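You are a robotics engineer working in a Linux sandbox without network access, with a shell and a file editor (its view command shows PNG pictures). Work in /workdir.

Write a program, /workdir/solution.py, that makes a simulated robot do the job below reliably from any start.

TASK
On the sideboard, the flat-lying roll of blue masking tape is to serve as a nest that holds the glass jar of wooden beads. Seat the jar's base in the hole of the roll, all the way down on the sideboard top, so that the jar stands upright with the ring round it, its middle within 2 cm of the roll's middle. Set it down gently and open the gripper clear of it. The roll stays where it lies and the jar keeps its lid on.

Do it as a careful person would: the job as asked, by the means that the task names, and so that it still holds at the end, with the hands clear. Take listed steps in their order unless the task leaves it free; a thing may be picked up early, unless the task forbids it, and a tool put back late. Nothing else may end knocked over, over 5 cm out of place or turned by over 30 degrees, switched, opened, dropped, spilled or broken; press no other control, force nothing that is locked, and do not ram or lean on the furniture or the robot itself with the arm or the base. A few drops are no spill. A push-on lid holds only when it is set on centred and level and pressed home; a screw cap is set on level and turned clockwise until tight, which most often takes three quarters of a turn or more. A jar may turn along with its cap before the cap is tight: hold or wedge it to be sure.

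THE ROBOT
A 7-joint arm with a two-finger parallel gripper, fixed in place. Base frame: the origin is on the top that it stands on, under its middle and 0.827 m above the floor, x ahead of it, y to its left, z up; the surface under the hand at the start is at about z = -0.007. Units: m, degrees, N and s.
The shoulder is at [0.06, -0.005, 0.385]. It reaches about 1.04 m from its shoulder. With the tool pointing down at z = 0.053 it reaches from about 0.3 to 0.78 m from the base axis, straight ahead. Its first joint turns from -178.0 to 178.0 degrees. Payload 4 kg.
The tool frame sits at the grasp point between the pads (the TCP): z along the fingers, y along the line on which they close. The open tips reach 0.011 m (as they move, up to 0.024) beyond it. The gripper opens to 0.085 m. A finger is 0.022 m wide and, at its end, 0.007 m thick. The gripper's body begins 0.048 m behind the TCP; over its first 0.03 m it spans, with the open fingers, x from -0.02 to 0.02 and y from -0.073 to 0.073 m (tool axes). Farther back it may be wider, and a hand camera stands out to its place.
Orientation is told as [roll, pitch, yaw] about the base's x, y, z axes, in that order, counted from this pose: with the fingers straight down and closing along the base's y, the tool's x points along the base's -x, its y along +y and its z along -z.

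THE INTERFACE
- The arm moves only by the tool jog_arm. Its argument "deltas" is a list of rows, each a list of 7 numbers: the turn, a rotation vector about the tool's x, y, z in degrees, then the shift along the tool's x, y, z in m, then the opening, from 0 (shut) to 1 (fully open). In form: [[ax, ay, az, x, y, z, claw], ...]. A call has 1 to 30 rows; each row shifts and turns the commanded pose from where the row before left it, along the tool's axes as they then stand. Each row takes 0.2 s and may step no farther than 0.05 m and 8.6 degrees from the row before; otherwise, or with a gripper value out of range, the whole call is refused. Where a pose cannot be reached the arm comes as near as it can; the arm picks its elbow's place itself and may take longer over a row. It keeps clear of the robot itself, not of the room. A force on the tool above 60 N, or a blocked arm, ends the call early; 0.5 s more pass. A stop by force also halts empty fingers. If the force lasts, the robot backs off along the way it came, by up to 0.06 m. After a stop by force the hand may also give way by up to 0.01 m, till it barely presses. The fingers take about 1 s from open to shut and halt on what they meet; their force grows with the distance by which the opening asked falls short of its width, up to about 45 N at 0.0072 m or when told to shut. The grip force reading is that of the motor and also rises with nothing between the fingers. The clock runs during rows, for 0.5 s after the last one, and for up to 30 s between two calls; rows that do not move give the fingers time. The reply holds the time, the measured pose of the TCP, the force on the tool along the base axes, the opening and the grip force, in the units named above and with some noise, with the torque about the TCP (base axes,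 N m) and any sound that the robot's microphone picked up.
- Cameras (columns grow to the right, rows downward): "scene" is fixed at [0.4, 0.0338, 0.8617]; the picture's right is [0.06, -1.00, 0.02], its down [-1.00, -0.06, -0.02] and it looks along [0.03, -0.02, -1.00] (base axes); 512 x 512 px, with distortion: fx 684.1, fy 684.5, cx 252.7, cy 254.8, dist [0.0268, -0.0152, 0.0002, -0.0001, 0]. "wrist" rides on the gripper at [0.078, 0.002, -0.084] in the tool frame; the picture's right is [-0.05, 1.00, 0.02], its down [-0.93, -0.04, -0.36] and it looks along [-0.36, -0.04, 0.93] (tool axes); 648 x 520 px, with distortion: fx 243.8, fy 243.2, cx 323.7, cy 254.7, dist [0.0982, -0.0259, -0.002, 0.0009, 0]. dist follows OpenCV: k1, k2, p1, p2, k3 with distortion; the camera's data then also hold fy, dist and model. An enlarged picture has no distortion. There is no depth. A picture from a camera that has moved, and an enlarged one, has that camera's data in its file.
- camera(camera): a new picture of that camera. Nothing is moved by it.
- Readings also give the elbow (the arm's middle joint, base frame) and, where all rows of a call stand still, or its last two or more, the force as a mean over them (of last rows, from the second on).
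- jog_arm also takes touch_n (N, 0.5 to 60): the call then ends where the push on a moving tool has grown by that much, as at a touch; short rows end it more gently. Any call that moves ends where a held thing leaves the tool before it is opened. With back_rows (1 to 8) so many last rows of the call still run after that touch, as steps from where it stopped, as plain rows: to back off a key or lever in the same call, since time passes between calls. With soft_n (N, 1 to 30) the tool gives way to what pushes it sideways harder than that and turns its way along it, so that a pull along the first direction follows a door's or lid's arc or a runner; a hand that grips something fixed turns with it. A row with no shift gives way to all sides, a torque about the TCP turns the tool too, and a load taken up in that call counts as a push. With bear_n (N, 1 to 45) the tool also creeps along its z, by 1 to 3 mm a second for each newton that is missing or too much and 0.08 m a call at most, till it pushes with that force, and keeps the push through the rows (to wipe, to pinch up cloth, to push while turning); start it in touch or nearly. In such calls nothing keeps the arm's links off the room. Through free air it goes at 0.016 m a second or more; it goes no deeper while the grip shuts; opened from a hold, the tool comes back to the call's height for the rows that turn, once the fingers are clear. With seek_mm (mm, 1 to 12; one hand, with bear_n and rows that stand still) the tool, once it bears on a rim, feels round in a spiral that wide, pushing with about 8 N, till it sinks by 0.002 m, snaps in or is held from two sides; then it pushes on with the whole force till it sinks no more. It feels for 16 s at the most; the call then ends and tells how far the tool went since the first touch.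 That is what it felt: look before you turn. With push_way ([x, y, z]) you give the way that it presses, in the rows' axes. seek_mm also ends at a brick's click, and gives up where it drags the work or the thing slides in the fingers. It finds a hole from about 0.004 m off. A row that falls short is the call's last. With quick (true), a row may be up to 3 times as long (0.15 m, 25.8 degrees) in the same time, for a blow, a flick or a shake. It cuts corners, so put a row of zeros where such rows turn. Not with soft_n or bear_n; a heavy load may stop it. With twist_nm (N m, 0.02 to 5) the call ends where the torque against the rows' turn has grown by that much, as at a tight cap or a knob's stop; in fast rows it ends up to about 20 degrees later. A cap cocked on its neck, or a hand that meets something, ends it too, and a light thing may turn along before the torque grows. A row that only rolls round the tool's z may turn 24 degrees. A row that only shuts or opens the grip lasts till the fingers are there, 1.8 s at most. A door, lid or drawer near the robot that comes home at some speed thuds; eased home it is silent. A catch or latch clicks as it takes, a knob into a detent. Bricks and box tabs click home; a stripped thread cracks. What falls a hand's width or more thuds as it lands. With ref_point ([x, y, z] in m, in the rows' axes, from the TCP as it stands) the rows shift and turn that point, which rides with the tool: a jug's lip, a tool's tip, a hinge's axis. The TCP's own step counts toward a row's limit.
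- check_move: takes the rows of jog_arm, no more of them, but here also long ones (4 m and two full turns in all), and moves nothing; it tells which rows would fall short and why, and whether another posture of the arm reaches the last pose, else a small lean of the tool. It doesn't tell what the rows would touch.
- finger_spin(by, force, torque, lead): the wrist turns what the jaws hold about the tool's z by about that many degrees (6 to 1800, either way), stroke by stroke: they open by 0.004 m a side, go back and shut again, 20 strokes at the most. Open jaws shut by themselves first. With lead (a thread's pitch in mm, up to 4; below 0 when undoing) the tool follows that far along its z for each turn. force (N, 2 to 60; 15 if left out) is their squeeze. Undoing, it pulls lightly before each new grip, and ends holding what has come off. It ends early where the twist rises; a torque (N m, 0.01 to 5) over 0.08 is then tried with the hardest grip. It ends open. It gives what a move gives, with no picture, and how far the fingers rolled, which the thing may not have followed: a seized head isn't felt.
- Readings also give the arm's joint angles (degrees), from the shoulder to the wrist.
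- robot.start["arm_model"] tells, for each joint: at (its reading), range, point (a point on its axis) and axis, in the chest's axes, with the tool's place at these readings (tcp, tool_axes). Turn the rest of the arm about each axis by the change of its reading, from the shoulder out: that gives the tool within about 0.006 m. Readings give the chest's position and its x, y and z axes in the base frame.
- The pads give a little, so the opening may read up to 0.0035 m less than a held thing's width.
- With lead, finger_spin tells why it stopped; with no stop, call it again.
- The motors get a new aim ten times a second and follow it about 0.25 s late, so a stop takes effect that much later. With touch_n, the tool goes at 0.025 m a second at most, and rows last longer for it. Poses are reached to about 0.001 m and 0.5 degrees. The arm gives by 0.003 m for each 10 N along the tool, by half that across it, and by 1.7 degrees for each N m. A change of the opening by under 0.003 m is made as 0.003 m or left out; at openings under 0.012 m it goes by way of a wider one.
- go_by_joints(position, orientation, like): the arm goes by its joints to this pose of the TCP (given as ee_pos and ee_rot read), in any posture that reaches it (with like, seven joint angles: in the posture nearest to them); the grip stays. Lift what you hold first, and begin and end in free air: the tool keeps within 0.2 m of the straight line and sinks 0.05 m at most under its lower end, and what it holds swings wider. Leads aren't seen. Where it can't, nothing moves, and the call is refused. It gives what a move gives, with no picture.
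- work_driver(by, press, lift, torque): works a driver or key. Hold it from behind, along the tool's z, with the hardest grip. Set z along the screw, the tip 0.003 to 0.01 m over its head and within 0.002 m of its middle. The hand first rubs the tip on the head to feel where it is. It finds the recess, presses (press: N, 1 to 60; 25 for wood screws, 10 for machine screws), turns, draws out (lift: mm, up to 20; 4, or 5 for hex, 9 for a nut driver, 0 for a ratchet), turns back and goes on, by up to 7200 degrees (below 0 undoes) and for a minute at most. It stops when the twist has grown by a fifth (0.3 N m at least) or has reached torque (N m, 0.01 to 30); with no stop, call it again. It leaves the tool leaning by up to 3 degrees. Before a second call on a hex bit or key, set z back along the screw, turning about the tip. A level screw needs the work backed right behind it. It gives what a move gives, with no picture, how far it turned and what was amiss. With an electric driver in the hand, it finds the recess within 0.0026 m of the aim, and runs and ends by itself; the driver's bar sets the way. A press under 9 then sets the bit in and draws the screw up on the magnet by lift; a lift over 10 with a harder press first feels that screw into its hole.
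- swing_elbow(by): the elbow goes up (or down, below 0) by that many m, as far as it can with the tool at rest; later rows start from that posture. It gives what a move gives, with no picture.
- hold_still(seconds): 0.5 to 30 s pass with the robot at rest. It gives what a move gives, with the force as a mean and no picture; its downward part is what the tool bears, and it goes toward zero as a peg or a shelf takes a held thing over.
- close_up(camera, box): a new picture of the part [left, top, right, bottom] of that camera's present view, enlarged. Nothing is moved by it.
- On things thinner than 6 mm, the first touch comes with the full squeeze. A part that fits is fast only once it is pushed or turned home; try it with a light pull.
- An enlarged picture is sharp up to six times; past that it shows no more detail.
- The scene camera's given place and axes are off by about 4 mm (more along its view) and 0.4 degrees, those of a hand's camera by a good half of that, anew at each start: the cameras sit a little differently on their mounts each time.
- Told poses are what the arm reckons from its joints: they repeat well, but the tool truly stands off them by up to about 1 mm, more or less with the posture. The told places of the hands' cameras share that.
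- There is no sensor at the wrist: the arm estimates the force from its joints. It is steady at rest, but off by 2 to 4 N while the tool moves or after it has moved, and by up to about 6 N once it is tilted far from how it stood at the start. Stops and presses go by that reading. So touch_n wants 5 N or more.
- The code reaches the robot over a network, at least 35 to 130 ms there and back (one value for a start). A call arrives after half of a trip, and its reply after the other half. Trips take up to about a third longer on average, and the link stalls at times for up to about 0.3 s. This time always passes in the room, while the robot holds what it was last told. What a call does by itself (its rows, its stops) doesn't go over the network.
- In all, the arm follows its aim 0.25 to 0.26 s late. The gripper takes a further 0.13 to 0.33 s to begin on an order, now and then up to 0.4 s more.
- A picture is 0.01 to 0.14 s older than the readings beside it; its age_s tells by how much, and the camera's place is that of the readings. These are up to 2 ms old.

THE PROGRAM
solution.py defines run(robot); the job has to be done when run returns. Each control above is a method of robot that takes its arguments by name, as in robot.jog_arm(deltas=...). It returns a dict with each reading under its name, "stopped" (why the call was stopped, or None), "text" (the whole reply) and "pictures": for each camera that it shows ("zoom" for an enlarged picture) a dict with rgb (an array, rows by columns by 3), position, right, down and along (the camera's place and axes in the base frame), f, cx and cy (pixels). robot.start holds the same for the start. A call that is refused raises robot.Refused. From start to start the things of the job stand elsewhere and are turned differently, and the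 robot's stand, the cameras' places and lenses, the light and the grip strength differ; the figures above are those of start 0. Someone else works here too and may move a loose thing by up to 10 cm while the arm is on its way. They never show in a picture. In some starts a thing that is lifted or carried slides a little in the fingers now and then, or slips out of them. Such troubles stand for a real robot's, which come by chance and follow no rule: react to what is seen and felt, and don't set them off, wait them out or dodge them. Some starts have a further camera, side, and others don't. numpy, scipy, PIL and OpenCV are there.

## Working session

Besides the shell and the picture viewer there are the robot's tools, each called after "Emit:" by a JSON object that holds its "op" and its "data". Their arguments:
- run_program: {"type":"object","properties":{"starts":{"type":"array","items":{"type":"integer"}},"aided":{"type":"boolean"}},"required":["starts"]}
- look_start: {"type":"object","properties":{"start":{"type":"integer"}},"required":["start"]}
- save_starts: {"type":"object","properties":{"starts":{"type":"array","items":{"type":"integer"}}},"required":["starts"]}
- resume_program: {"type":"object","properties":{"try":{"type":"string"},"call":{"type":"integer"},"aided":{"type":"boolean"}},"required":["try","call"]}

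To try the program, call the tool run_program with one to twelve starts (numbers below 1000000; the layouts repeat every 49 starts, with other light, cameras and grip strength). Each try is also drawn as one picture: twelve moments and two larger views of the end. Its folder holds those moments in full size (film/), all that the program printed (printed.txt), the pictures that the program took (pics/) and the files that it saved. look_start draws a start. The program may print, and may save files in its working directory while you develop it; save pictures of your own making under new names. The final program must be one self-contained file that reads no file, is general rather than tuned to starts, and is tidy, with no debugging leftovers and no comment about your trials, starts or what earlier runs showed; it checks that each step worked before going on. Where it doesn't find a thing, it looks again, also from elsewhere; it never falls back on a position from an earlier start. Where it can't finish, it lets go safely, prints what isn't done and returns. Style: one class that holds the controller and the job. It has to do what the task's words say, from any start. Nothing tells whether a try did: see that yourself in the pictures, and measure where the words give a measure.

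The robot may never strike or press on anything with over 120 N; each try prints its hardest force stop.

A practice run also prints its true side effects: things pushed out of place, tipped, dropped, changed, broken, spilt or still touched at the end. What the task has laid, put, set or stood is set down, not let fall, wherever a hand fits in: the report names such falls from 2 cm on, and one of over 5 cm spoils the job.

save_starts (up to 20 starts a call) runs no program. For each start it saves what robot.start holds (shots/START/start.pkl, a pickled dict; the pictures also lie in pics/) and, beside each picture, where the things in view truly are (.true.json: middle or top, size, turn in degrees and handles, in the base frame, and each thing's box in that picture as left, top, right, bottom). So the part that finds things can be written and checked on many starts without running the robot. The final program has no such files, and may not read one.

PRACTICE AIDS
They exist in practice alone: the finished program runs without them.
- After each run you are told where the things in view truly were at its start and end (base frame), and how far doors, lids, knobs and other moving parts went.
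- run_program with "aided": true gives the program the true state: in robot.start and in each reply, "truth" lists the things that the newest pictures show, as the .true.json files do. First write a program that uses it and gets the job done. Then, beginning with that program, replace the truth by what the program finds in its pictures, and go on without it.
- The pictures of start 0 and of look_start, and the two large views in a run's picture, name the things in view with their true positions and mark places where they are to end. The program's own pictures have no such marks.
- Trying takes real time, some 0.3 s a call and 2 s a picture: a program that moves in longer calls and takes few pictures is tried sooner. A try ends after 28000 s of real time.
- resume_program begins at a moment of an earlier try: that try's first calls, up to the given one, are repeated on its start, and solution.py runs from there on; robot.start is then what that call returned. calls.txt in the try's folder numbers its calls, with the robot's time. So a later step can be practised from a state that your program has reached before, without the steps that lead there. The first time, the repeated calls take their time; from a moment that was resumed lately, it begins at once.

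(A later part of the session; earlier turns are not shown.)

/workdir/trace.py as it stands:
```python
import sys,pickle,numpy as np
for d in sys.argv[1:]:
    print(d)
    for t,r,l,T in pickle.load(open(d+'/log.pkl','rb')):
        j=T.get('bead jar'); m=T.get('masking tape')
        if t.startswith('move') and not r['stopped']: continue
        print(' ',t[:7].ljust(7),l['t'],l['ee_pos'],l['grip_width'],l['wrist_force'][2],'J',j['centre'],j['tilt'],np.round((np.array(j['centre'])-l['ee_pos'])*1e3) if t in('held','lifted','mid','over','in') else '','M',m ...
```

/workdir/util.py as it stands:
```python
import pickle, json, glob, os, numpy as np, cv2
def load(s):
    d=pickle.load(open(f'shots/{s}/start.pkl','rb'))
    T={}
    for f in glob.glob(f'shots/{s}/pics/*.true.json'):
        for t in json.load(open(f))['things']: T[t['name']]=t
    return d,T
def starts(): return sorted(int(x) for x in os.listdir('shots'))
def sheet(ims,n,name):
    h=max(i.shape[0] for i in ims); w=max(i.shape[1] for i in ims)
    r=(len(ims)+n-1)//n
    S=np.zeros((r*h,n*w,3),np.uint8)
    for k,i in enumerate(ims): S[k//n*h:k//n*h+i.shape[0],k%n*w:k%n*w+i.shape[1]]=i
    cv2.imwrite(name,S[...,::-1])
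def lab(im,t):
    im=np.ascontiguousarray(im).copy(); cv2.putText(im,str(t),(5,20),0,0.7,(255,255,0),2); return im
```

Emit:
{"op": "run_program", "data": {"starts": [0,4,16,17,21,23], "aided": true}}

```text
start 0: the program ran to its end; ended at 41 s after 35 calls; force stops 0; side effects: none; picture: runs/004_start0/film.png
truly, at the start (base frame, m): bead jar middle [0.544, -0.03, 0.052], turned -177.0 degrees; sideboard top top [0.144, -0.104, -0.007], turned -177.0 degrees; notions chest top right drawer middle [0.637, -0.157, 0.143], slid to 0.0 (shut 0.0, open 0.113); lid middle [0.544, -0.03, 0.113], turned -177.0 degrees; notions chest middle right drawer middle [0.637, -0.157, 0.082], slid to 0.0 (shut 0.0, open 0.113); notions chest middle [0.689, -0.123, 0.089], turned -51.0 degrees; notions chest top left drawer middle [0.733, -0.079, 0.143], slid to 0.0 (shut 0.0, open 0.113); small bowl middle [0.389, -0.195, 0.035], turned -85.0 degrees; notions chest bottom right drawer middle [0.637, -0.157, 0.02], slid to 0.0 (shut 0.0, open 0.113); kitchen scale middle [0.389, -0.193, 0.002], turned -175.0 degrees; notions chest middle left drawer middle [0.733, -0.079, 0.082], slid to 0.0 (shut 0.0, open 0.113); kitchen scale tare button middle [0.325, -0.11, 0.012], slid to -0.0 (shut 0.0, open 0.002); notions chest bottom left drawer middle [0.733, -0.079, 0.02], slid to 0.0 (shut 0.0, open 0.113); masking tape middle [0.523, 0.085, 0.006], turned -87.0 degrees
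truly, at the end (base frame, m): bead jar middle [0.523, 0.086, 0.052], turned 134.0 degrees; sideboard top top [0.144, -0.104, -0.007], turned -177.0 degrees; lid middle [0.523, 0.086, 0.113], turned 134.0 degrees; masking tape middle [0.523, 0.085, 0.006], turned -87.0 degrees; notions chest top left drawer middle [0.733, -0.079, 0.143], slid to 0.0 (shut 0.0, open 0.113); notions chest top right drawer middle [0.637, -0.157, 0.143], slid to 0.0 (shut 0.0, open 0.113); notions chest middle left drawer middle [0.733, -0.079, 0.082], slid to 0.0 (shut 0.0, open 0.113); notions chest middle right drawer middle [0.637, -0.157, 0.082], slid to 0.0 (shut 0.0, open 0.113); notions chest middle [0.689, -0.123, 0.089], turned -51.0 degrees; notions chest bottom left drawer middle [0.733, -0.079, 0.02], slid to 0.0 (shut 0.0, open 0.113); notions chest bottom right drawer middle [0.637, -0.157, 0.02], slid to 0.0 (shut 0.0, open 0.113); kitchen scale tare button middle [0.325, -0.11, 0.012], slid to -0.0 (shut 0.0, open 0.002); small bowl middle [0.389, -0.195, 0.035], turned -85.0 degrees; kitchen scale middle [0.389, -0.193, 0.002], turned -175.0 degrees
truly, parts that move: notions chest top right drawer slides from 0 (shut) to 113 (open) mm: 0 at the start, 0 to 0 on the way, 0 at the end; notions chest middle right drawer slides from 0 (shut) to 113 (open) mm: 0 at the start, 0 to 0 on the way, 0 at the end; notions chest top left drawer slides from 0 (shut) to 113 (open) mm: 0 at the start, 0 to 0 on the way, 0 at the end; notions chest bottom right drawer slides from 0 (shut) to 113 (open) mm: 0 at the start, 0 to 0 on the way, 0 at the end; notions chest middle left drawer slides from 0 (shut) to 113 (open) mm: 0 at the start, 0 to 0 on the way, 0 at the end; kitchen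 scale tare button slides from 0 (shut) to 2 (open) mm: -0 at the start, -0 to -0 on the way, -0 at the end; notions chest bottom left drawer slides from 0 (shut) to 113 (open) mm: 0 at the start, 0 to 0 on the way, 0 at the end

start 4: the program ran to its end; ended at 46 s after 36 calls; force stops 0; side effects: the hand isn't clear of bead jar; picture: runs/004_start4/film.png
truly, at the start (base frame, m): bead jar middle [0.361, 0.092, 0.058], turned -100.0 degrees; sideboard top top [0.164, -0.098, -0.004], turned 179.0 degrees; small bowl middle [0.433, -0.189, 0.04], turned -122.0 degrees; kitchen scale middle [0.434, -0.187, 0.006], turned 148.0 degrees; kitchen scale tare button middle [0.432, -0.078, 0.017], slid to -0.0 (shut 0.0, open 0.002); notions chest top right drawer middle [0.693, -0.205, 0.153], slid to 0.0 (shut 0.0, open 0.117); notions chest middle right drawer middle [0.693, -0.205, 0.089], slid to 0.0 (shut 0.0, open 0.117); lid middle [0.361, 0.092, 0.121], turned -100.0 degrees; woven sample cloth middle [0.153, -0.078, -0.003], its own corners [[0.286, 0.082, -0.003], [0.03, 0.087, -0.003], [0.022, -0.234, -0.003], [0.279, -0.238, -0.003]], 100% lying open; notions chest bottom right drawer middle [0.693, -0.205, 0.025], slid to 0.0 (shut 0.0, open 0.117); notions chest middle [0.758, -0.208, 0.097], turned -87.0 degrees; notions chest top left drawer middle [0.822, -0.198, 0.153], slid to 0.0 (shut 0.0, open 0.117)
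truly, at the end (base frame, m): bead jar middle [0.793, 0.032, 0.084], turned -114.0 degrees; sideboard top top [0.164, -0.098, -0.004], turned 179.0 degrees; lid middle [0.793, 0.032, 0.148], turned -114.0 degrees; masking tape middle [0.844, 0.024, 0.01], turned -91.0 degrees; notions chest top left drawer middle [0.822, -0.198, 0.153], slid to 0.0 (shut 0.0, open 0.117); notions chest middle left drawer middle [0.822, -0.198, 0.089], slid to 0.0 (shut 0.0, open 0.117); notions chest top right drawer middle [0.693, -0.205, 0.153], slid to 0.0 (shut 0.0, open 0.117); notions chest middle [0.758, -0.208, 0.097], turned -87.0 degrees; notions chest middle right drawer middle [0.693, -0.205, 0.089], slid to 0.0 (shut 0.0, open 0.117); notions chest bottom left drawer middle [0.822, -0.198, 0.025], slid to 0.0 (shut 0.0, open 0.117); notions chest bottom right drawer middle [0.693, -0.205, 0.025], slid to 0.0 (shut 0.0, open 0.117); kitchen scale tare button middle [0.432, -0.078, 0.017], slid to -0.0 (shut 0.0, open 0.002); small bowl middle [0.433, -0.189, 0.04], turned -122.0 degrees; kitchen scale middle [0.434, -0.187, 0.006], turned 148.0 degrees
truly, parts that move: kitchen scale tare button slides from 0 (shut) to 2 (open) mm: -0 at the start, -0 to -0 on the way, -0 at the end; notions chest top right drawer slides from 0 (shut) to 117 (open) mm: 0 at the start, 0 to 0 on the way, 0 at the end; notions chest middle right drawer slides from 0 (shut) to 117 (open) mm: 0 at the start, 0 to 0 on the way, 0 at the end; notions chest bottom right drawer slides from 0 (shut) to 117 (open) mm: 0 at the start, 0 to 0 on the way, 0 at the end; notions chest top left drawer slides from 0 (shut) to 117 (open) mm: 0 at the start, 0 to 0 on the way, 0 at the end; notions chest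 middle left drawer slides from 0 (shut) to 117 (open) mm: 0 at the start, 0 to 0 on the way, 0 at the end; notions chest bottom left drawer slides from 0 (shut) to 117 (open) mm: 0 at the start, 0 to 0 on the way, 0 at the end; top sideboard drawer slides from 0 (shut) to 328 (open) mm: 0 at the start, 0 to 0 on the way, 0 at the end

start 16: the program ran to its end; ended at 40 s after 35 calls; force stops 0; side effects: none; picture: runs/004_start16/film.png
truly, at the start (base frame, m): bead jar middle [0.3, -0.007, 0.051], turned 17.0 degrees; sideboard top top [0.104, -0.039, -0.008], turned 175.0 degrees; masking tape middle [0.582, 0.063, 0.005], turned -95.0 degrees; lid middle [0.3, -0.007, 0.113], turned 17.0 degrees
truly, at the end (base frame, m): bead jar middle [0.581, 0.064, 0.051], turned 66.0 degrees; sideboard top top [0.104, -0.039, -0.008], turned 175.0 degrees; lid middle [0.581, 0.064, 0.113], turned 66.0 degrees; masking tape middle [0.582, 0.063, 0.005], turned -95.0 degrees; notions chest top right drawer middle [0.604, -0.151, 0.144], slid to 0.0 (shut 0.0, open 0.114); wound bobbin middle [0.578, -0.153, 0.142], turned 2.0 degrees; wound bobbin middle [0.623, -0.151, 0.142], turned 2.0 degrees; notions chest middle right drawer middle [0.604, -0.151, 0.081], slid to 0.0 (shut 0.0, open 0.114); notions chest middle [0.667, -0.155, 0.089], turned -88.0 degrees; notions chest top left drawer middle [0.729, -0.146, 0.144], slid to 0.0 (shut 0.0, open 0.114); notions chest bottom right drawer middle [0.604, -0.151, 0.019], slid to 0.0 (shut 0.0, open 0.114); notions chest middle left drawer middle [0.729, -0.146, 0.081], slid to 0.0 (shut 0.0, open 0.114); wound bobbin middle [0.749, -0.147, 0.079], turned 2.0 degrees; notions chest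 bottom left drawer middle [0.729, -0.146, 0.019], slid to 0.0 (shut 0.0, open 0.114); kitchen scale tare button middle [0.313, -0.093, 0.011], slid to -0.0 (shut 0.0, open 0.002); small bowl middle [0.361, -0.19, 0.034], turned -95.0 degrees
truly, parts that move: notions chest top right drawer slides from 0 (shut) to 114 (open) mm: 0 at the start, 0 to 0 on the way, 0 at the end; notions chest top left drawer slides from 0 (shut) to 114 (open) mm: 0 at the start, 0 to 0 on the way, 0 at the end; notions chest middle right drawer slides from 0 (shut) to 114 (open) mm: 0 at the start, 0 to 0 on the way, 0 at the end; notions chest middle left drawer slides from 0 (shut) to 114 (open) mm: 0 at the start, 0 to 0 on the way, 0 at the end; notions chest bottom right drawer slides from 0 (shut) to 114 (open) mm: 0 at the start, 0 to 0 on the way, 0 at the end; notions chest bottom left drawer slides from 0 (shut) to 114 (open) mm: 0 at the start, 0 to 0 on the way, 0 at the end; kitchen scale tare button slides from 0 (shut) to 2 (open) mm: -0 at the start, -0 to -0 on the way, -0 at the end

start 17: the program ran to its end; ended at 37 s after 34 calls; force stops 0; side effects: none; picture: runs/004_start17/film.png
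truly, at the start (base frame, m): bead jar middle [0.491, -0.062, 0.059], turned -5.0 degrees; sideboard top top [0.114, -0.041, 0.0], turned 179.0 degrees; masking tape middle [0.615, 0.071, 0.013], turned -91.0 degrees; lid middle [0.491, -0.062, 0.121], turned -5.0 degrees
truly, at the end (base frame, m): bead jar middle [0.616, 0.071, 0.059], turned -79.0 degrees; sideboard top top [0.114, -0.041, 0.0], turned 179.0 degrees; lid middle [0.616, 0.071, 0.121], turned -79.0 degrees; masking tape middle [0.615, 0.071, 0.013], turned -91.0 degrees; notions chest top right drawer middle [0.619, -0.143, 0.152], slid to 0.0 (shut 0.0, open 0.114); notions chest middle right drawer middle [0.619, -0.143, 0.09], slid to 0.0 (shut 0.0, open 0.114); notions chest middle [0.681, -0.15, 0.097], turned -91.0 degrees; notions chest top left drawer middle [0.744, -0.144, 0.152], slid to 0.0 (shut 0.0, open 0.114); notions chest bottom right drawer middle [0.619, -0.143, 0.028], slid to 0.0 (shut 0.0, open 0.114); notions chest middle left drawer middle [0.744, -0.144, 0.09], slid to 0.0 (shut 0.0, open 0.114); notions chest bottom left drawer middle [0.744, -0.144, 0.028], slid to 0.0 (shut 0.0, open 0.114); small bowl middle [0.346, -0.128, 0.043], turned -91.0 degrees; kitchen scale middle [0.346, -0.126, 0.009], turned 179.0 degrees; kitchen scale tare button middle [0.29, -0.037, 0.02], slid to -0.0 (shut 0.0, open 0.002)
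truly, parts that move: notions chest top right drawer slides from 0 (shut) to 114 (open) mm: 0 at the start, 0 to 0 on the way, 0 at the end; notions chest top left drawer slides from 0 (shut) to 114 (open) mm: 0 at the start, 0 to 0 on the way, 0 at the end; notions chest middle right drawer slides from 0 (shut) to 114 (open) mm: 0 at the start, 0 to 0 on the way, 0 at the end; notions chest middle left drawer slides from 0 (shut) to 114 (open) mm: 0 at the start, 0 to 0 on the way, 0 at the end; notions chest bottom right drawer slides from 0 (shut) to 114 (open) mm: 0 at the start, 0 to 0 on the way, 0 at the end; notions chest bottom left drawer slides from 0 (shut) to 114 (open) mm: 0 at the start, 0 to 0 on the way, 0 at the end; kitchen scale tare button slides from 0 (shut) to 2 (open) mm: -0 at the start, -0 to -0 on the way, -0 at the end

start 21: the program ran to its end; ended at 43 s after 35 calls; force stops 0; side effects: none; picture: runs/004_start21/film.png
truly, at the start (base frame, m): bead jar middle [0.064, -0.263, 0.055], turned -28.0 degrees; notions chest top right drawer middle [-0.102, -0.562, 0.141], slid to 0.0 (shut 0.0, open 0.107); notions chest middle right drawer middle [-0.102, -0.562, 0.083], slid to 0.0 (shut 0.0, open 0.107); notions chest middle [-0.123, -0.617, 0.09], turned 164.0 degrees; notions chest bottom right drawer middle [-0.102, -0.562, 0.025], slid to 0.0 (shut 0.0, open 0.107); notions chest top left drawer middle [-0.134, -0.675, 0.141], slid to 0.0 (shut 0.0, open 0.107); masking tape middle [0.078, -0.725, 0.011], turned 177.0 degrees; lid middle [0.064, -0.263, 0.112], turned -28.0 degrees; kitchen scale tare button middle [-0.023, -0.334, 0.017], slid to -0.0 (shut 0.0, open 0.002); small bowl middle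 [-0.122, -0.352, 0.039], turned 158.0 degrees; kitchen scale middle [-0.121, -0.353, 0.008], turned 68.0 degrees
truly, at the end (base frame, m): bead jar middle [0.078, -0.725, 0.055], turned -27.0 degrees; lid middle [0.078, -0.725, 0.112], turned -27.0 degrees; masking tape middle [0.078, -0.725, 0.011], turned 177.0 degrees; notions chest top left drawer middle [-0.134, -0.675, 0.141], slid to 0.0 (shut 0.0, open 0.107); notions chest middle left drawer middle [-0.134, -0.675, 0.083], slid to 0.0 (shut 0.0, open 0.107); notions chest top right drawer middle [-0.102, -0.562, 0.141], slid to 0.0 (shut 0.0, open 0.107); notions chest middle [-0.123, -0.617, 0.09], turned 164.0 degrees; notions chest middle right drawer middle [-0.102, -0.562, 0.083], slid to 0.0 (shut 0.0, open 0.107); notions chest bottom left drawer middle [-0.134, -0.675, 0.025], slid to 0.0 (shut 0.0, open 0.107); notions chest bottom right drawer middle [-0.102, -0.562, 0.025], slid to 0.0 (shut 0.0, open 0.107); kitchen scale tare button middle [-0.023, -0.334, 0.017], slid to -0.0 (shut 0.0, open 0.002); small bowl middle [-0.122, -0.352, 0.039], turned 158.0 degrees
truly, parts that move: notions chest top right drawer slides from 0 (shut) to 107 (open) mm: 0 at the start, 0 to 0 on the way, 0 at the end; notions chest middle right drawer slides from 0 (shut) to 107 (open) mm: 0 at the start, 0 to 0 on the way, 0 at the end; notions chest bottom right drawer slides from 0 (shut) to 107 (open) mm: 0 at the start, 0 to 0 on the way, 0 at the end; notions chest top left drawer slides from 0 (shut) to 107 (open) mm: 0 at the start, 0 to 0 on the way, 0 at the end; kitchen scale tare button slides from 0 (shut) to 2 (open) mm: -0 at the start, -0 to -0 on the way, -0 at the end; notions chest middle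 left drawer slides from 0 (shut) to 107 (open) mm: 0 at the start, 0 to 0 on the way, 0 at the end; notions chest bottom left drawer slides from 0 (shut) to 107 (open) mm: 0 at the start, 0 to 0 on the way, 0 at the end; top sideboard drawer slides from 0 (shut) to 299 (open) mm: 0 at the start, 0 to 0 on the way, 0 at the end

start 23: the program ran to its end; ended at 36 s after 34 calls; force stops 0; side effects: none; picture: runs/004_start23/film.png
truly, at the start (base frame, m): bead jar middle [0.408, 0.149, 0.052], turned 27.0 degrees; sideboard top top [0.115, -0.057, -0.008], turned -174.0 degrees; lid middle [0.408, 0.149, 0.113], turned 27.0 degrees; kitchen scale tare button middle [0.355, -0.006, 0.012], slid to -0.0 (shut 0.0, open 0.002); notions chest top right drawer middle [0.629, -0.099, 0.144], slid to 0.0 (shut 0.0, open 0.114); small bowl middle [0.432, -0.081, 0.035], turned -76.0 degrees; masking tape middle [0.635, 0.056, 0.005], turned -84.0 degrees; kitchen scale middle [0.431, -0.079, 0.002], turned -166.0 degrees; notions chest middle right drawer middle [0.629, -0.099, 0.082], slid to 0.0 (shut 0.0, open 0.114)
truly, at the end (base frame, m): bead jar middle [0.635, 0.056, 0.052], turned 30.0 degrees; lid middle [0.635, 0.056, 0.113], turned 30.0 degrees; notions chest top right drawer middle [0.629, -0.099, 0.144], slid to 0.0 (shut 0.0, open 0.114); wound bobbin middle [0.603, -0.103, 0.142], turned 6.0 degrees; masking tape middle [0.635, 0.056, 0.005], turned -84.0 degrees; notions chest middle right drawer middle [0.629, -0.099, 0.082], slid to 0.0 (shut 0.0, open 0.114); notions chest top left drawer middle [0.753, -0.086, 0.144], slid to 0.0 (shut 0.0, open 0.114); notions chest middle [0.692, -0.099, 0.089], turned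 -84.0 degrees; notions chest middle left drawer middle [0.753, -0.086, 0.082], slid to 0.0 (shut 0.0, open 0.114); notions chest bottom right drawer middle [0.629, -0.099, 0.02], slid to 0.0 (shut 0.0, open 0.114); notions chest bottom left drawer middle [0.753, -0.086, 0.02], slid to 0.0 (shut 0.0, open 0.114); small bowl middle [0.432, -0.081, 0.035], turned -76.0 degrees; kitchen scale middle [0.431, -0.079, 0.002], turned -166.0 degrees; kitchen scale tare button middle [0.355, -0.006, 0.012], slid to -0.0 (shut 0.0, open 0.002)
truly, parts that move: kitchen scale tare button slides from 0 (shut) to 2 (open) mm: -0 at the start, -0 to -0 on the way, -0 at the end; notions chest top right drawer slides from 0 (shut) to 114 (open) mm: 0 at the start, 0 to 0 on the way, 0 at the end; notions chest middle right drawer slides from 0 (shut) to 114 (open) mm: 0 at the start, 0 to 0 on the way, 0 at the end; notions chest top left drawer slides from 0 (shut) to 114 (open) mm: 0 at the start, 0 to 0 on the way, 0 at the end; notions chest middle left drawer slides from 0 (shut) to 114 (open) mm: 0 at the start, 0 to 0 on the way, 0 at the end; notions chest bottom right drawer slides from 0 (shut) to 114 (open) mm: 0 at the start, 0 to 0 on the way, 0 at the end; notions chest bottom left drawer slides from 0 (shut) to 114 (open) mm: 0 at the start, 0 to 0 on the way, 0 at the end; top sideboard drawer slides from 0 (shut) to 319 (open) mm: 0 at the start, 0 to 0 on the way, 0 at the end
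```

```bash
cd /workdir; python3 trace.py runs/004_start* | grep -v survey | grep -v "start  " | cut -c1-170; python3 -c "
from util import *
ims=[]
for s,idx in ((0,(0,2,4,7)),(17,(4,5,7,9)),(23,(0,2,12,13))):
    L=[(t,r) for t,r,l,T in pickle.load(open(f'runs/004_start{s}/log.pkl','rb'))[1:] if 'wrist' in r.get('pictures',{})]
    ims+=[cv2.resize(lab(L[i][1]['pictures']['wrist']['rgb'],f'{s} {i} {L[i][0]}'),None,fx=.7,fy=.7,interpolation=cv2.INTER_AREA) for i in idx]
sheet(ims,4,'pics/a.png')
"
```

```text
runs/004_start0
  hover   23.7 [0.5446, -0.029, 0.1618] 0.0852 -1.3 J [0.544, -0.03, 0.052] 0  M [0.523, 0.085] 
  pre     27.1 [0.5445, -0.03, 0.0947] 0.0852 -0.2 J [0.544, -0.03, 0.052] 0  M [0.523, 0.085] 
  shut    29.0 [0.5445, -0.0301, 0.0946] 0.0703 0.2 J [0.544, -0.03, 0.052] 0  M [0.523, 0.085] 
  held    29.0 [0.5445, -0.0301, 0.0946] 0.0703 0.2 J [0.544, -0.03, 0.052] 0 [ -0.   0. -43.] M [0.523, 0.085] 
  lifted  30.7 [0.5447, -0.0294, 0.1346] 0.0703 -2.7 J [0.544, -0.029, 0.092] 0 [ -1.   0. -43.] M [0.523, 0.085] 
  mid     32.4 [0.5333, 0.0279, 0.1344] 0.0703 -0.8 J [0.534, 0.028, 0.092] 0 [  1.   0. -42.] M [0.523, 0.085] 
  over    33.9 [0.5227, 0.0856, 0.1345] 0.0703 -1.6 J [0.523, 0.086, 0.092] 0 [  0.   0. -43.] M [0.523, 0.085] 
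  move [0 38.2 [0.523, 0.0858, 0.0946] 0.0703 -0.3 J [0.523, 0.086, 0.052] 0  M [0.523, 0.085] stopped in row 13: the force on the tool changed by as much 
  in      38.2 [0.523, 0.0858, 0.0946] 0.0703 -0.3 J [0.523, 0.086, 0.052] 0 [  0.   0. -43.] M [0.523, 0.085] 
  open    39.5 [0.5232, 0.0857, 0.0947] 0.0852 1.3 J [0.523, 0.086, 0.052] 0  M [0.523, 0.085] 
  end     41.0 [0.5226, 0.0852, 0.1719] 0.0852 -0.7 J [0.523, 0.086, 0.052] 0  M [0.523, 0.085] 
runs/004_start16
  hover   21.6 [0.3, -0.0077, 0.1614] 0.0853 0.9 J [0.3, -0.007, 0.051] 0  M [0.582, 0.063] 
  pre     25.0 [0.2995, -0.0076, 0.093] 0.0853 -0.1 J [0.3, -0.007, 0.051] 0  M [0.582, 0.063] 
  shut    27.1 [0.2995, -0.0074, 0.0934] 0.0724 0.1 J [0.3, -0.007, 0.051] 0  M [0.582, 0.063] 
  held    27.1 [0.2995, -0.0074, 0.0934] 0.0724 0.1 J [0.3, -0.007, 0.051] 0 [  1.   0. -42.] M [0.582, 0.063] 
  lifted  28.8 [0.2999, -0.0078, 0.1334] 0.0724 -2.4 J [0.3, -0.007, 0.081] 0 [  0.   1. -52.] M [0.582, 0.063] 
  mid     31.0 [0.4416, 0.0277, 0.1337] 0.0724 -3.4 J [0.441, 0.029, 0.081] 0 [ -1.   1. -53.] M [0.582, 0.063] 
  over    33.3 [0.5818, 0.0623, 0.1329] 0.0724 -2.3 J [0.581, 0.064, 0.08] 0 [ -1.   2. -53.] M [0.582, 0.063] 
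  move [0 36.7 [0.582, 0.0621, 0.1043] 0.0724 -2.4 J [0.581, 0.064, 0.051] 0  M [0.582, 0.063] stopped in row 10: the force on the tool changed by as much 
  in      36.7 [0.582, 0.0621, 0.1043] 0.0724 -2.4 J [0.581, 0.064, 0.051] 0 [ -1.   2. -53.] M [0.582, 0.063] 
  open    38.0 [0.5822, 0.0621, 0.1044] 0.0853 -0.3 J [0.581, 0.064, 0.051] 0  M [0.582, 0.063] 
  end     39.4 [0.5815, 0.0625, 0.1722] 0.0853 -0.2 J [0.581, 0.064, 0.051] 0  M [0.582, 0.063] 
runs/004_start17
  hover   19.0 [0.491, -0.0621, 0.1695] 0.0853 1.3 J [0.491, -0.062, 0.059] 0  M [0.615, 0.071] 
  pre     22.4 [0.4912, -0.0623, 0.102] 0.0853 1.0 J [0.491, -0.062, 0.059] 0  M [0.615, 0.071] 
  shut    24.3 [0.4907, -0.0622, 0.102] 0.0715 1.0 J [0.491, -0.062, 0.059] 0  M [0.615, 0.071] 
  held    24.3 [0.4907, -0.0622, 0.102] 0.0715 1.0 J [0.491, -0.062, 0.059] 0 [  0.   0. -43.] M [0.615, 0.071] 
  lifted  25.9 [0.4913, -0.0621, 0.142] 0.0715 -1.2 J [0.491, -0.062, 0.099] 0 [ -0.   0. -43.] M [0.615, 0.071] 
  mid     27.6 [0.5527, 0.0044, 0.1422] 0.0715 -0.3 J [0.553, 0.005, 0.099] 0 [  0.   1. -43.] M [0.615, 0.071] 
  over    29.6 [0.6153, 0.0709, 0.1417] 0.0715 -1.7 J [0.615, 0.071, 0.099] 0 [ -0.   0. -43.] M [0.615, 0.071] 
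  move [0 33.8 [0.6154, 0.0709, 0.1021] 0.0715 0.6 J [0.615, 0.071, 0.059] 0  M [0.615, 0.071] stopped in row 13: the force on the tool changed by as much 
  in      33.8 [0.6154, 0.0709, 0.1021] 0.0715 0.6 J [0.615, 0.071, 0.059] 0 [ -0.   0. -43.] M [0.615, 0.071] 
  open    35.2 [0.6153, 0.0709, 0.1021] 0.0853 0.2 J [0.616, 0.071, 0.059] 0  M [0.615, 0.071] 
  end     36.6 [0.6148, 0.0713, 0.1803] 0.0853 0.1 J [0.616, 0.071, 0.059] 0  M [0.615, 0.071] 
runs/004_start21
  hover   22.3 [0.064, -0.2622, 0.1605] 0.0851 0.7 J [0.064, -0.263, 0.055] 0  M [0.078, -0.725] 
  pre     25.8 [0.0637, -0.2622, 0.0928] 0.0851 0.9 J [0.064, -0.263, 0.055] 0  M [0.078, -0.725] 
  shut    27.9 [0.0633, -0.2626, 0.0932] 0.0677 1.4 J [0.064, -0.263, 0.055] 0  M [0.078, -0.725] 
  held    27.9 [0.0633, -0.2626, 0.0932] 0.0677 1.4 J [0.064, -0.263, 0.055] 0 [  1.  -0. -38.] M [0.078, -0.725] 
  lifted  29.6 [0.0633, -0.2623, 0.1333] 0.0677 -1.9 J [0.064, -0.263, 0.095] 0 [  1.  -1. -38.] M [0.078, -0.725] 
  mid     32.7 [0.071, -0.4941, 0.1322] 0.0677 -2.7 J [0.072, -0.494, 0.093] 0 [  1.   0. -39.] M [0.078, -0.725] 
  over    35.9 [0.077, -0.725, 0.1336] 0.0677 -2.8 J [0.078, -0.725, 0.095] 0 [  1.   0. -39.] M [0.078, -0.725] 
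  move [  40.1 [0.0768, -0.7243, 0.0934] 0.0677 0.4 J [0.078, -0.725, 0.055] 0  M [0.078, -0.725] stopped in row 13: the force on the tool changed by as much 
  in      40.1 [0.0768, -0.7243, 0.0934] 0.0677 0.4 J [0.078, -0.725, 0.055] 0 [  1.  -1. -38.] M [0.078, -0.725] 
  open    41.4 [0.0769, -0.7244, 0.0936] 0.0851 2.1 J [0.078, -0.725, 0.055] 0  M [0.078, -0.725] 
  end     43.0 [0.0774, -0.7245, 0.171] 0.0851 1.4 J [0.078, -0.725, 0.055] 0  M [0.078, -0.725] 
runs/004_start23
  hover   17.5 [0.4078, 0.1487, 0.1614] 0.0851 0.7 J [0.408, 0.149, 0.052] 0  M [0.635, 0.056] 
  pre     20.8 [0.407, 0.1488, 0.0936] 0.0851 0.0 J [0.408, 0.149, 0.052] 0  M [0.635, 0.056] 
  shut    22.8 [0.4078, 0.1487, 0.0944] 0.0724 -0.7 J [0.408, 0.149, 0.052] 0  M [0.635, 0.056] 
  held    22.8 [0.4078, 0.1487, 0.0944] 0.0724 -0.7 J [0.408, 0.149, 0.052] 0 [  0.   0. -42.] M [0.635, 0.056] 
  lifted  24.5 [0.4079, 0.1487, 0.1344] 0.0724 -1.1 J [0.408, 0.149, 0.091] 0 [  0.   0. -43.] M [0.635, 0.056] 
  mid     26.5 [0.5209, 0.102, 0.1332] 0.0724 -2.6 J [0.521, 0.102, 0.09] 0 [  0.   0. -43.] M [0.635, 0.056] 
  over    28.5 [0.6347, 0.0561, 0.1339] 0.0724 -1.9 J [0.635, 0.056, 0.091] 0 [  0.  -0. -43.] M [0.635, 0.056] 
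  move [0 32.7 [0.6349, 0.0559, 0.0945] 0.0724 0.2 J [0.635, 0.056, 0.052] 0  M [0.635, 0.056] stopped in row 13: the force on the tool changed by as much 
  in      32.7 [0.6349, 0.0559, 0.0945] 0.0724 0.2 J [0.635, 0.056, 0.052] 0 [  0.   0. -42.] M [0.635, 0.056] 
  open    34.1 [0.6349, 0.0559, 0.0945] 0.0851 0.1 J [0.635, 0.056, 0.052] 0  M [0.635, 0.056] 
  end     35.6 [0.635, 0.0556, 0.172] 0.0851 0.5 J [0.635, 0.056, 0.052] 0  M [0.635, 0.056] 
runs/004_start4
  hover   26.2 [0.3603, 0.0913, 0.1704] 0.0853 -1.1 J [0.361, 0.092, 0.058] 0  M [0.844, 0.024] 
  pre     29.7 [0.3603, 0.0915, 0.1031] 0.0853 -0.2 J [0.361, 0.092, 0.058] 0  M [0.844, 0.024] 
  shut    31.9 [0.3603, 0.0917, 0.1033] 0.0743 1.3 J [0.36, 0.092, 0.058] 0  M [0.844, 0.024] 
  held    31.9 [0.3603, 0.0917, 0.1033] 0.0743 1.3 J [0.36, 0.092, 0.058] 0 [ -0.   0. -45.] M [0.844, 0.024] 
  lifted  33.6 [0.3613, 0.0918, 0.1435] 0.0743 -2.2 J [0.361, 0.093, 0.098] 0 [ -0.   1. -45.] M [0.844, 0.024] 
  mid     37.0 [0.6024, 0.0578, 0.1422] 0.0743 -1.5 J [0.602, 0.058, 0.097] 0 [ -0.   0. -45.] M [0.844, 0.024] 
  over    40.1 [0.7926, 0.0314, 0.142] 0.0743 -2.0 J [0.793, 0.032, 0.096] 1 [  0.   1. -46.] M [0.844, 0.024] 
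  move [0 42.8 [0.7924, 0.0301, 0.1298] 0.0743 -1.0 J [0.793, 0.031, 0.084] 1  M [0.844, 0.024] stopped in row 6: the force on the tool changed by as much a
  in      42.8 [0.7924, 0.0301, 0.1298] 0.0743 -1.0 J [0.793, 0.031, 0.084] 1 [  1.   1. -46.] M [0.844, 0.024] 
  open    44.1 [0.7921, 0.0306, 0.1298] 0.0853 -0.1 J [0.793, 0.032, 0.084] 0  M [0.844, 0.024] 
  end     45.5 [0.7904, 0.03, 0.1638] 0.0853 -0.3 J [0.793, 0.032, 0.084] 0  M [0.844, 0.024] 
```

View /workdir/pics/a.png

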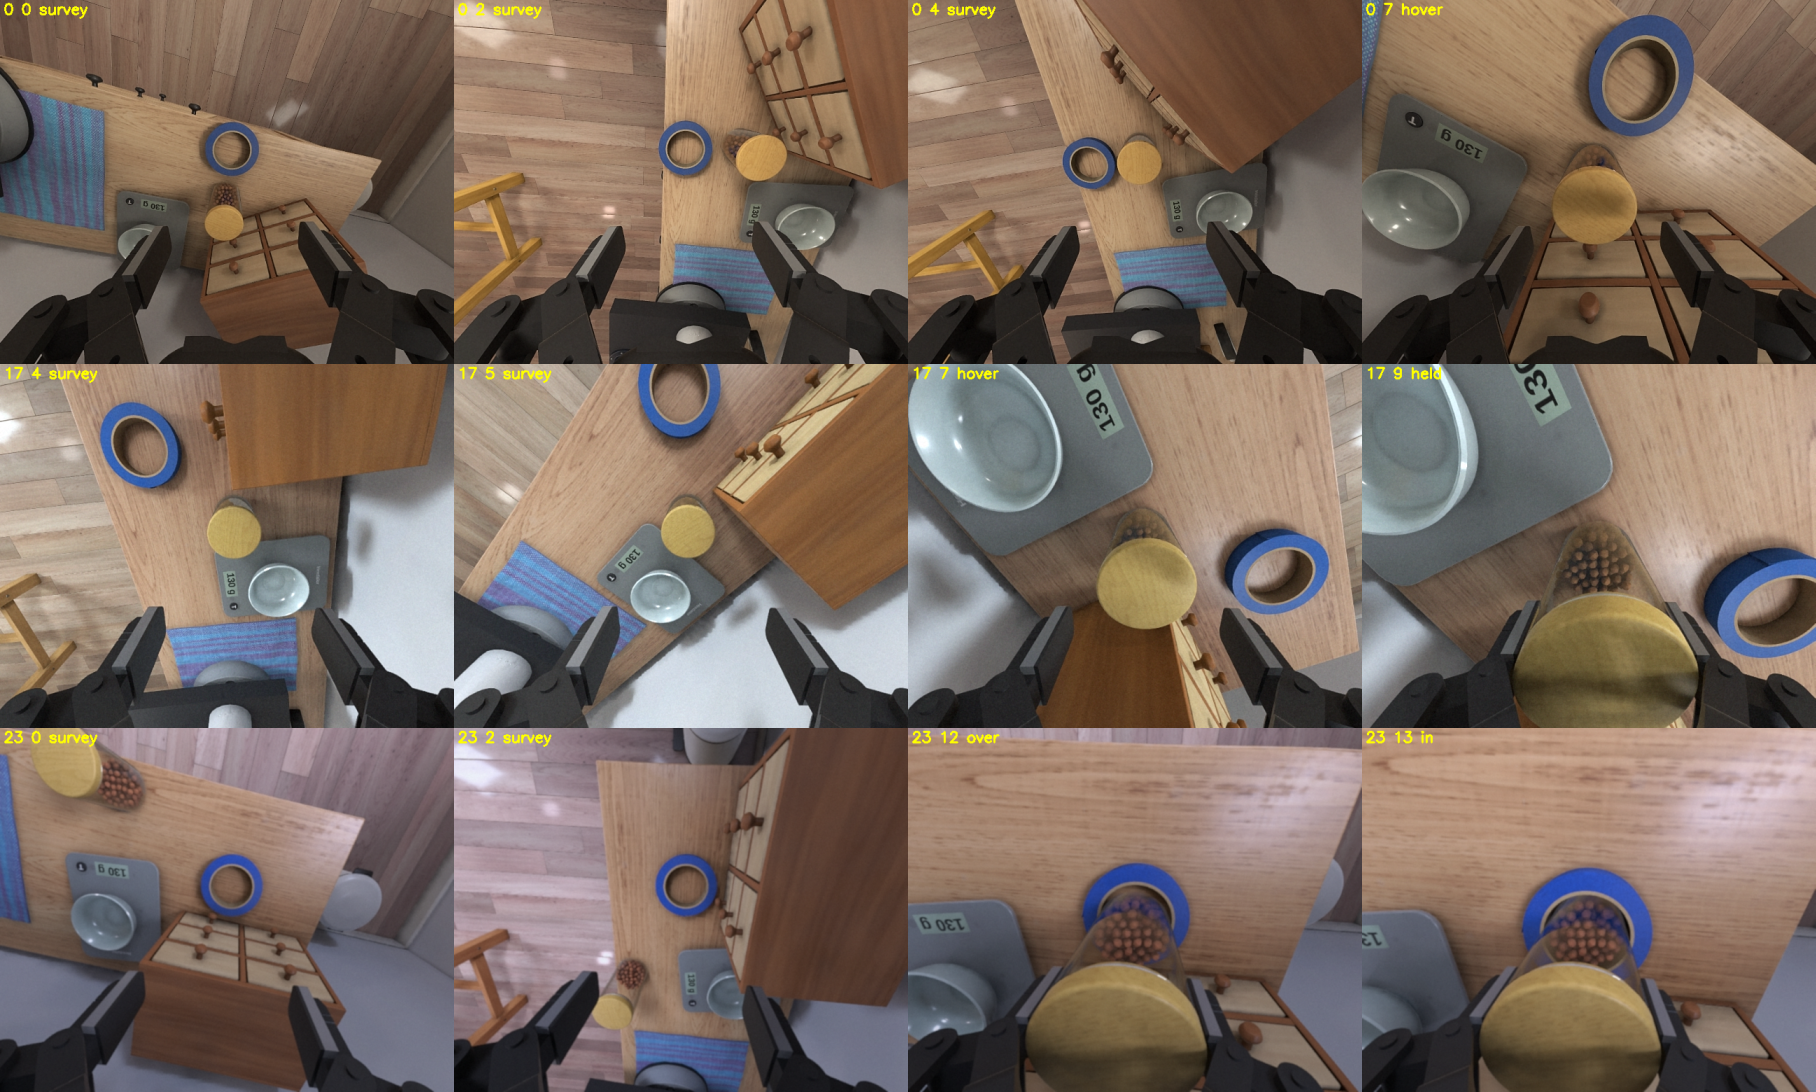

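```bash
cd /workdir; cp solution.py aided_probe.py; cat > vis.py <<'E'
import cv2
import numpy as np
from scipy.optimize import least_squares
from scipy.spatial.transform import Rotation

DOWN = np.diag([-1.0, 1.0, -1.0])
# Rough height and radius of the circle that marks each thing
ROUGH = {"roll": (0.020, 0.041), "jar": (0.118, 0.035)}
ROLL_WALL = 1.37
LID_EDGE = 0.009

class V:
    def __init__(self):
        self.mount = np.zeros(6)

    def view(self, picture, state=None):
        view = dict(picture)
        view["axes"] = np.array([picture[k] for k in ("right", "down", "along")], float)
        view["log"] = np.log(cv2.GaussianBlur(picture["rgb"].astype(np.float32), (0, 0), 0.7) + 8)
        view["tool"] = None if state is None else (np.array(state["ee_pos"]), Rotation.from_euler("xyz", state["ee_rot"], degrees=True).as_matrix() @ DOWN)
        view["open"] = np.ones(picture["rgb"].shape[:2], np.float32)
        if state is not None:
            tcp, axes = view["tool"]
            parts = [((-0.025, 0.025), (-0.08, 0.08), (-0.09, -0.044))]
            for side in (-1, 1):
                parts += [((-0.014, 0.014), (side * 0.038, side * 0.058), (-0.03, 0.015)),
                          ((-0.022, 0.022), (side * 0.036, side * 0.08), (-0.06, -0.022))]
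            for part in parts:
                corners = np.stack(np.meshgrid(*part), -1).reshape(-1, 3) @ axes.T + tcp
                cv2.fillConvexPoly(view["open"], cv2.convexHull(self.project(view, corners).astype(np.int32)), 0)
        return view

    def eye(self, view, mount=None):
        if view["tool"] is None:
            return np.asarray(view["position"]), view["axes"]
        mount = self.mount if mount is None else mount
        return (view["position"] + mount[:3] @ view["axes"],
                Rotation.from_rotvec(mount[3:]).as_matrix() @ view["axes"])

    def project(self, view, points):
        place, axes = self.eye(view)
        local = (points - place) @ axes.T
        depth = np.maximum(local[..., 2], 1e-3)
        x, y = local[..., 0] / depth, local[..., 1] / depth
        k1, k2, p1, p2, k3 = view.get("dist", np.zeros(5))
        r2 = x * x + y * y
        inside = r2 < 3.0
        r2 = np.minimum(r2, 3.0)
        gain = 1 + r2 * (k1 + r2 * (k2 + r2 * k3))
        u = x * gain + inside * (2 * p1 * x * y + p2 * (r2 + 2 * x * x))
        v = y * gain + inside * (2 * p2 * x * y + p1 * (r2 + 2 * y * y))
        return np.stack([view["f"] * u + view["cx"], view.get("fy", view["f"]) * v + view["cy"]], -1).clip(-9999, 9999)

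    def sample(self, view, points):
        pixels = self.project(view, points).astype(np.float32)
        colour = cv2.remap(view["log"], pixels, None, cv2.INTER_LINEAR, borderMode=cv2.BORDER_REPLICATE)
        return colour, cv2.remap(view["open"], pixels, None, cv2.INTER_LINEAR) > 0.99

    def spot(self, view, name, middle, span, height=None, count=3):
        cell = 0.002
        rough_height, rough_radius = ROUGH[name]
        height = rough_height if height is None else height
        steps = np.arange(-span - 0.07, span + 0.07, cell)
        x, y = np.meshgrid(middle[0] + steps, middle[1] + steps)
        colour, seen = self.sample(view, np.dstack([x, y, np.full_like(x, height)]))
        seen = seen.astype(np.float32)
        kx, ky = np.meshgrid(*[np.arange(-40, 41) * cell] * 2)
        kr, ka = np.hypot(kx, ky), np.arctan2(ky, kx)

        def mean(image, inner, outer, weight=1.0):
            band = (kr >= inner) & (kr <= outer)
            return cv2.filter2D(image * seen, -1, (weight * band / band.sum()).astype(np.float32), borderType=cv2.BORDER_CONSTANT)

        red, green, blue = cv2.split(colour)
        if name == "roll":
            tape = np.clip((blue - red - 0.2) / 0.25, 0, 1)
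            radii = rough_radius * np.array([0.9, 1.0, 1.1])
            scores = [(mean(tape, 1.03 * r, 1.33 * r) - mean(tape, 0.7 * r, 0.95 * r) - 0.5 * mean(tape, 1.5 * r, 1.75 * r))
                      / np.maximum(mean(seen, 1.03 * r, 1.33 * r), 0.6) for r in radii]
        else:
            yellow = (red + green) / 2 - blue
            tone = np.dstack([0.5 * green, yellow, red - green])
            gx, gy = (cv2.Sobel(tone, -1, *order, scale=0.125) for order in ((1, 0), (0, 1)))
            energy = (gx * gx + gy * gy).sum(2) + 0.015 ** 2
            along, across = (gx * gx - gy * gy).sum(2) / energy, (2 * gx * gy).sum(2) / energy
            wood = ((yellow > 0.25) & (red - green < 0.62 * yellow) & (red - green > -0.1)).astype(np.float32)
            rough = np.minimum(np.sqrt(energy), 0.1)
            plain = mean(wood, 0, 0.75 * rough_radius) ** 2 * np.clip((0.06 - mean(rough, 0, 0.7 * rough_radius)) / 0.03, 0, 1)
            plain *= np.clip(1 - 2 * (mean((blue - red > 0.35).astype(np.float32), 1.05 * rough_radius, 1.3 * rough_radius) - 0.4), 0, 1)
            radii = rough_radius * np.linspace(0.82, 1.18, 9)
            scores = [plain * (mean(along, r - 0.0015, r + 0.0015, np.cos(2 * ka)) + mean(across, r - 0.0015, r + 0.0015, np.sin(2 * ka))) for r in radii]
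        best, size = np.max(scores, 0), np.argmax(scores, 0)
        best[np.hypot(x - middle[0], y - middle[1]) > span] = 0
        found = []
        for _ in range(count):
            at = np.unravel_index(best.argmax(), best.shape)
            found.append((float(best[at]), np.array([x[at], y[at], height, radii[size[at]]])))
            best[np.hypot(x - x[at], y - y[at]) < 0.04] = 0
        return found

    def trace(self, view, name, circle):
        circle = np.array(circle, float)
        place, _ = self.eye(view)
        pixel = np.linalg.norm(circle[:3] - place) / view["f"]
        angles = np.linspace(0, 2 * np.pi, 120, endpoint=False)
        normals = np.c_[np.cos(angles), np.sin(angles)]
        design = np.c_[normals, np.ones(len(angles))]
        offsets = np.linspace(-0.006, 0.006, 81)
        for reach in (0.004, 0.0025, 0.0015):
            heights = np.full(len(angles), circle[2])
            if name == "jar":
                heights -= LID_EDGE * (normals @ (place[:2] - circle[:2]) > circle[3])
            flat = circle[:2] + normals[:, None] * (circle[3] + offsets)[None, :, None]
            colour, seen = self.sample(view, np.dstack([flat, np.broadcast_to(heights[:, None], flat.shape[:2])]))
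            level = np.exp(colour)
            level = level / level.mean(1, keepdims=True)
            slope = np.gradient(cv2.GaussianBlur(level, (0, 0), sigmaX=0.6 * pixel / 0.00015, sigmaY=0.7), axis=1) * pixel / 0.00015
            red, green, blue = np.moveaxis(slope, 2, 0)
            if name == "roll":
                edge = blue - red
            else:
                edge = np.sqrt((0.4 * green) ** 2 + ((red + green) / 2 - blue) ** 2 + (red - green) ** 2)
            peaks = np.where((edge >= np.roll(edge, 1, 1)) & (edge >= np.roll(edge, -1, 1)), edge, 0)
            pick = (peaks * np.exp(-0.5 * (offsets / reach) ** 2))[:, 1:-1].argmax(1) + 1
            rows = np.arange(len(angles))
            good = seen[rows, pick] & (peaks[rows, pick] > (0.06 if name == "roll" else 0.015))
            if good.sum() < 20:
                return circle, 0.0
            weight = good * 1.0
            for scale in (3, 2, 1, 1, 0.5, 0.5, 0.5):
                fit = np.linalg.lstsq(design * weight[:, None], offsets[pick] * weight, rcond=None)[0]
                miss = (design @ fit - offsets[pick]) / max(pixel, 0.0008)
                weight = good / (1 + (miss / scale) ** 2)
            circle[[0, 1, 3]] += fit
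        return circle, float(np.mean(good & (np.abs(miss) < 0.7)))
E
cat > t1.py <<'E'
from util import *
from vis import *
import time
v=V()
for s in starts():
    d,T=load(s); out=f'{s:2d}'
    for name,key in (('roll','masking tape'),('jar','lid')):
        out+=' ||'
        for c,p in d['pictures'].items():
            w=v.view(p,d if c=='wrist' else None); t0=time.time()
            F=v.spot(w,name,np.array([0.06,0]),0.9); dt=time.time()-t0
            cc,q=v.trace(w,name,F[0][1]); q2=v.trace(w,name,F[1][1])[1]
            e=np.linalg.norm(cc[:2]-T[key]['centre'][:2])*1e3 if key in T else -np.hypot(cc[0]-.06,cc[1])*1e3
            out+=f' {c[:2]} {F[0][0]*100:2.0f}/{q*100:3.0f} e{e:3.0f} ({F[1][0]*100:2.0f}/{q2*100:2.0f})'
    print(out)
print(dt)
E
python3 t1.py
```

```text
 0 || sc 85/100 e  4 (21/ 0) wr 69/ 83 e  5 (11/17) || sc 95/ 84 e  4 (12/23) wr 91/ 85 e  4 (29/39)
 1 || sc 78/100 e 10 (20/ 0) wr 26/  0 e506 (25/ 0) si 95/100 e  7 (15/27) || sc  0/  0 e1678 ( 0/ 0) wr 82/ 90 e  3 (34/22) si 83/ 86 e 10 (47/27)
 2 || sc 92/100 e-634 (20/ 0) wr 86/ 68 e-633 (23/ 0) si 94/100 e-646 (17/ 0) || sc 79/ 87 e  3 (42/20) wr 38/ 28 e128 (32/32) si 75/ 89 e  9 (53/43)
 3 || sc 88/100 e-682 (16/23) wr 24/  0 e-243 (14/ 0) si 94/100 e-692 (11/27) || sc 94/ 93 e  5 ( 2/25) wr 93/ 98 e  6 ( 1/12) si 94/100 e  5 (29/30)
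 4 || sc 62/ 97 e-783 (13/10) wr 17/  0 e-196 (12/10) si 97/100 e-791 (14/16) || sc 80/ 77 e 19 (50/38) wr 40/ 18 e258 (40/37) si 77/ 82 e  8 (50/42)
 5 || sc 74/100 e 10 (18/22) wr 21/  0 e541 (18/ 0) si 56/100 e  8 (15/ 0) || sc 89/ 83 e  9 (43/54) wr 38/ 24 e243 (26/18) si 84/ 85 e  7 (55/54)
 6 || sc 87/100 e  7 (14/ 0) wr 83/100 e  3 (19/ 0) || sc 85/ 81 e  3 (65/32) wr 37/ 18 e 16 (12/18)
 7 || sc 76/ 92 e 31 (24/ 0) wr 74/100 e  3 (11/ 0) si 38/ 39 e  9 (14/ 0) || sc 79/ 24 e 61 (52/21) wr 41/ 35 e251 (39/37) si 91/ 99 e  9 (47/36)
 8 || sc 87/100 e  2 (17/ 0) wr 78/100 e  5 (23/ 0) si 87/100 e  2 (12/54) || sc 90/ 95 e  2 (65/38) wr 90/ 97 e  5 (36/31) si 80/ 76 e  6 (51/58)
 9 || sc 79/ 99 e 19 (20/ 0) wr 17/  0 e463 (11/ 0) si 94/100 e  9 (13/20) || sc 75/ 32 e 38 (46/36) wr 18/ 18 e372 ( 5/11) si 95/ 97 e  6 (43/27)
10 || sc 93/100 e 13 (16/ 0) wr 24/  0 e 14 (18/ 0) || sc 96/ 91 e 10 ( 1/22) wr 24/ 40 e141 (23/22)
11 || sc 91/100 e  1 (20/ 0) wr 22/  0 e  6 (20/ 0) si 95/100 e  6 (12/ 0) || sc 79/ 78 e  1 (67/40) wr 39/ 31 e250 (32/38) si 67/ 52 e162 (65/77)
12 || sc 97/100 e  8 (20/ 0) wr 82/100 e  5 (17/ 0) || sc 88/ 80 e  7 (70/48) wr 83/ 78 e  5 (27/19)
13 || sc 95/100 e  8 (18/ 0) wr 71/ 44 e  8 (12/22) si 95/100 e  4 (17/18) || sc 94/ 74 e  7 (71/39) wr 90/ 93 e  5 (33/27) si 66/ 82 e  5 (46/66)
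14 || sc 89/100 e  4 (16/ 0) wr 91/100 e  2 (13/ 0) si 94/100 e  3 (11/18) || sc 92/ 85 e  3 (38/40) wr 27/ 56 e  1 (24/22) si 94/ 92 e  3 (55/47)
15 || sc 91/100 e  3 (18/12) wr 85/100 e  2 (30/ 0) || sc 90/ 62 e  5 (44/45) wr 69/ 80 e  6 (31/31)
16 || sc 94/100 e 10 (24/ 0) wr 86/100 e  6 (16/14) || sc 96/ 98 e  9 ( 2/28) wr 11/ 28 e277 (10/20)
17 || sc 91/100 e  6 (19/ 0) wr 89/100 e  2 (18/ 0) || sc 96/ 97 e  6 ( 1/18) wr 31/ 33 e204 (18/31)
18 || sc 59/ 95 e 39 (21/ 0) wr 41/ 69 e  5 (14/ 0) si 87/100 e  3 (16/12) || sc 87/ 42 e 40 (53/41) wr 26/ 31 e460 (26/21) si 95/ 94 e  3 (68/44)
19 || sc 85/100 e  7 (23/15) wr 74/100 e  4 (21/ 0) || sc 36/ 82 e  5 ( 0/16) wr 50/ 41 e  3 (36/32)
20 || sc 89/100 e  6 (21/ 0) wr 80/100 e  5 (15/ 0) || sc 86/ 80 e  8 (64/42) wr 89/ 92 e  2 (14/36)
21 || sc 88/100 e  8 (23/ 7) wr 61/100 e  5 (16/ 0) si 93/100 e  4 (18/66) || sc 94/ 93 e  6 (55/46) wr 38/ 20 e377 (36/28) si 87/ 82 e  5 (72/48)
22 || sc 96/100 e  2 (14/ 0) wr 72/ 48 e  4 (20/ 0) si 96/100 e  5 (13/21) || sc 91/ 88 e  4 (31/22) wr 89/ 96 e  3 ( 1/29) si 87/ 79 e  6 (48/40)
23 || sc 95/100 e  3 (15/22) wr 87/ 79 e  3 (25/ 0) || sc 43/ 81 e  3 ( 0/22) wr 91/ 86 e  3 ( 1/13)
24 || sc 94/100 e-606 (18/ 0) wr 17/  0 e-218 (16/ 0) si 87/100 e-610 (13/18) || sc 90/ 74 e  6 (52/41) wr  1/ 13 e 26 ( 0/23) si  0/  0 e1741 ( 0/ 0)
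25 || sc 94/100 e  5 (26/ 0) wr 92/100 e  5 (16/ 0) si 96/100 e  4 (11/ 0) || sc 91/ 75 e  4 (71/33) wr 92/ 61 e  3 (45/19) si 89/ 92 e  6 (75/49)
26 || sc 73/ 80 e  1 (14/ 0) wr 97/100 e  4 (28/ 0) si 74/ 89 e  2 (13/22) || sc 95/ 97 e  1 (10/31) wr 26/ 56 e  4 ( 0/24) si 85/ 97 e  6 (27/51)
27 || sc 62/ 68 e  4 (26/25) wr 93/100 e  7 (17/ 0) || sc 87/ 98 e  3 (20/32) wr  0/  0 e1553 ( 0/ 0)
28 || sc 83/100 e 11 (20/15) wr 80/100 e  4 (11/ 0) || sc 95/ 97 e  8 (41/38) wr 43/ 48 e388 (33/38)
29 || sc 78/100 e 14 (15/ 0) wr 69/ 50 e  9 (12/ 0) si 88/100 e  6 (17/20) || sc 91/ 82 e 13 ( 1/13) wr 95/ 89 e 13 (43/42) si 93/ 86 e  6 (33/40)
30 || sc 82/100 e 13 (13/ 0) wr 60/ 35 e  4 (16/17) si 43/ 43 e  2 (18/10) || sc 60/ 43 e 42 (54/37) wr 33/ 60 e  6 (26/28) si 85/ 94 e  1 (50/37)
31 || sc 77/ 99 e 14 (18/17) wr 86/100 e  2 (15/ 0) si 84/100 e  5 (14/ 0) || sc 84/ 96 e 22 (28/28) wr  1/ 75 e302 ( 0/26) si 93/ 90 e  4 (46/45)
32 || sc 97/100 e  7 (18/ 0) wr 86/100 e  3 (16/ 0) si 43/ 43 e  4 (14/ 0) || sc 77/ 73 e  7 (45/63) wr 55/ 61 e  7 (40/27) si 79/ 68 e  4 (40/26)
33 || sc 92/100 e-572 (18/ 0) wr  3/  0 e-170 ( 3/ 0) || sc 89/ 81 e  4 (70/54) wr 38/ 23 e206 (32/28)
34 || sc 90/100 e 10 (18/ 0) wr 83/ 82 e  3 (15/19) || sc 81/ 80 e 10 (64/45) wr 91/ 88 e  9 (34/28)
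0.7103867530822754
```

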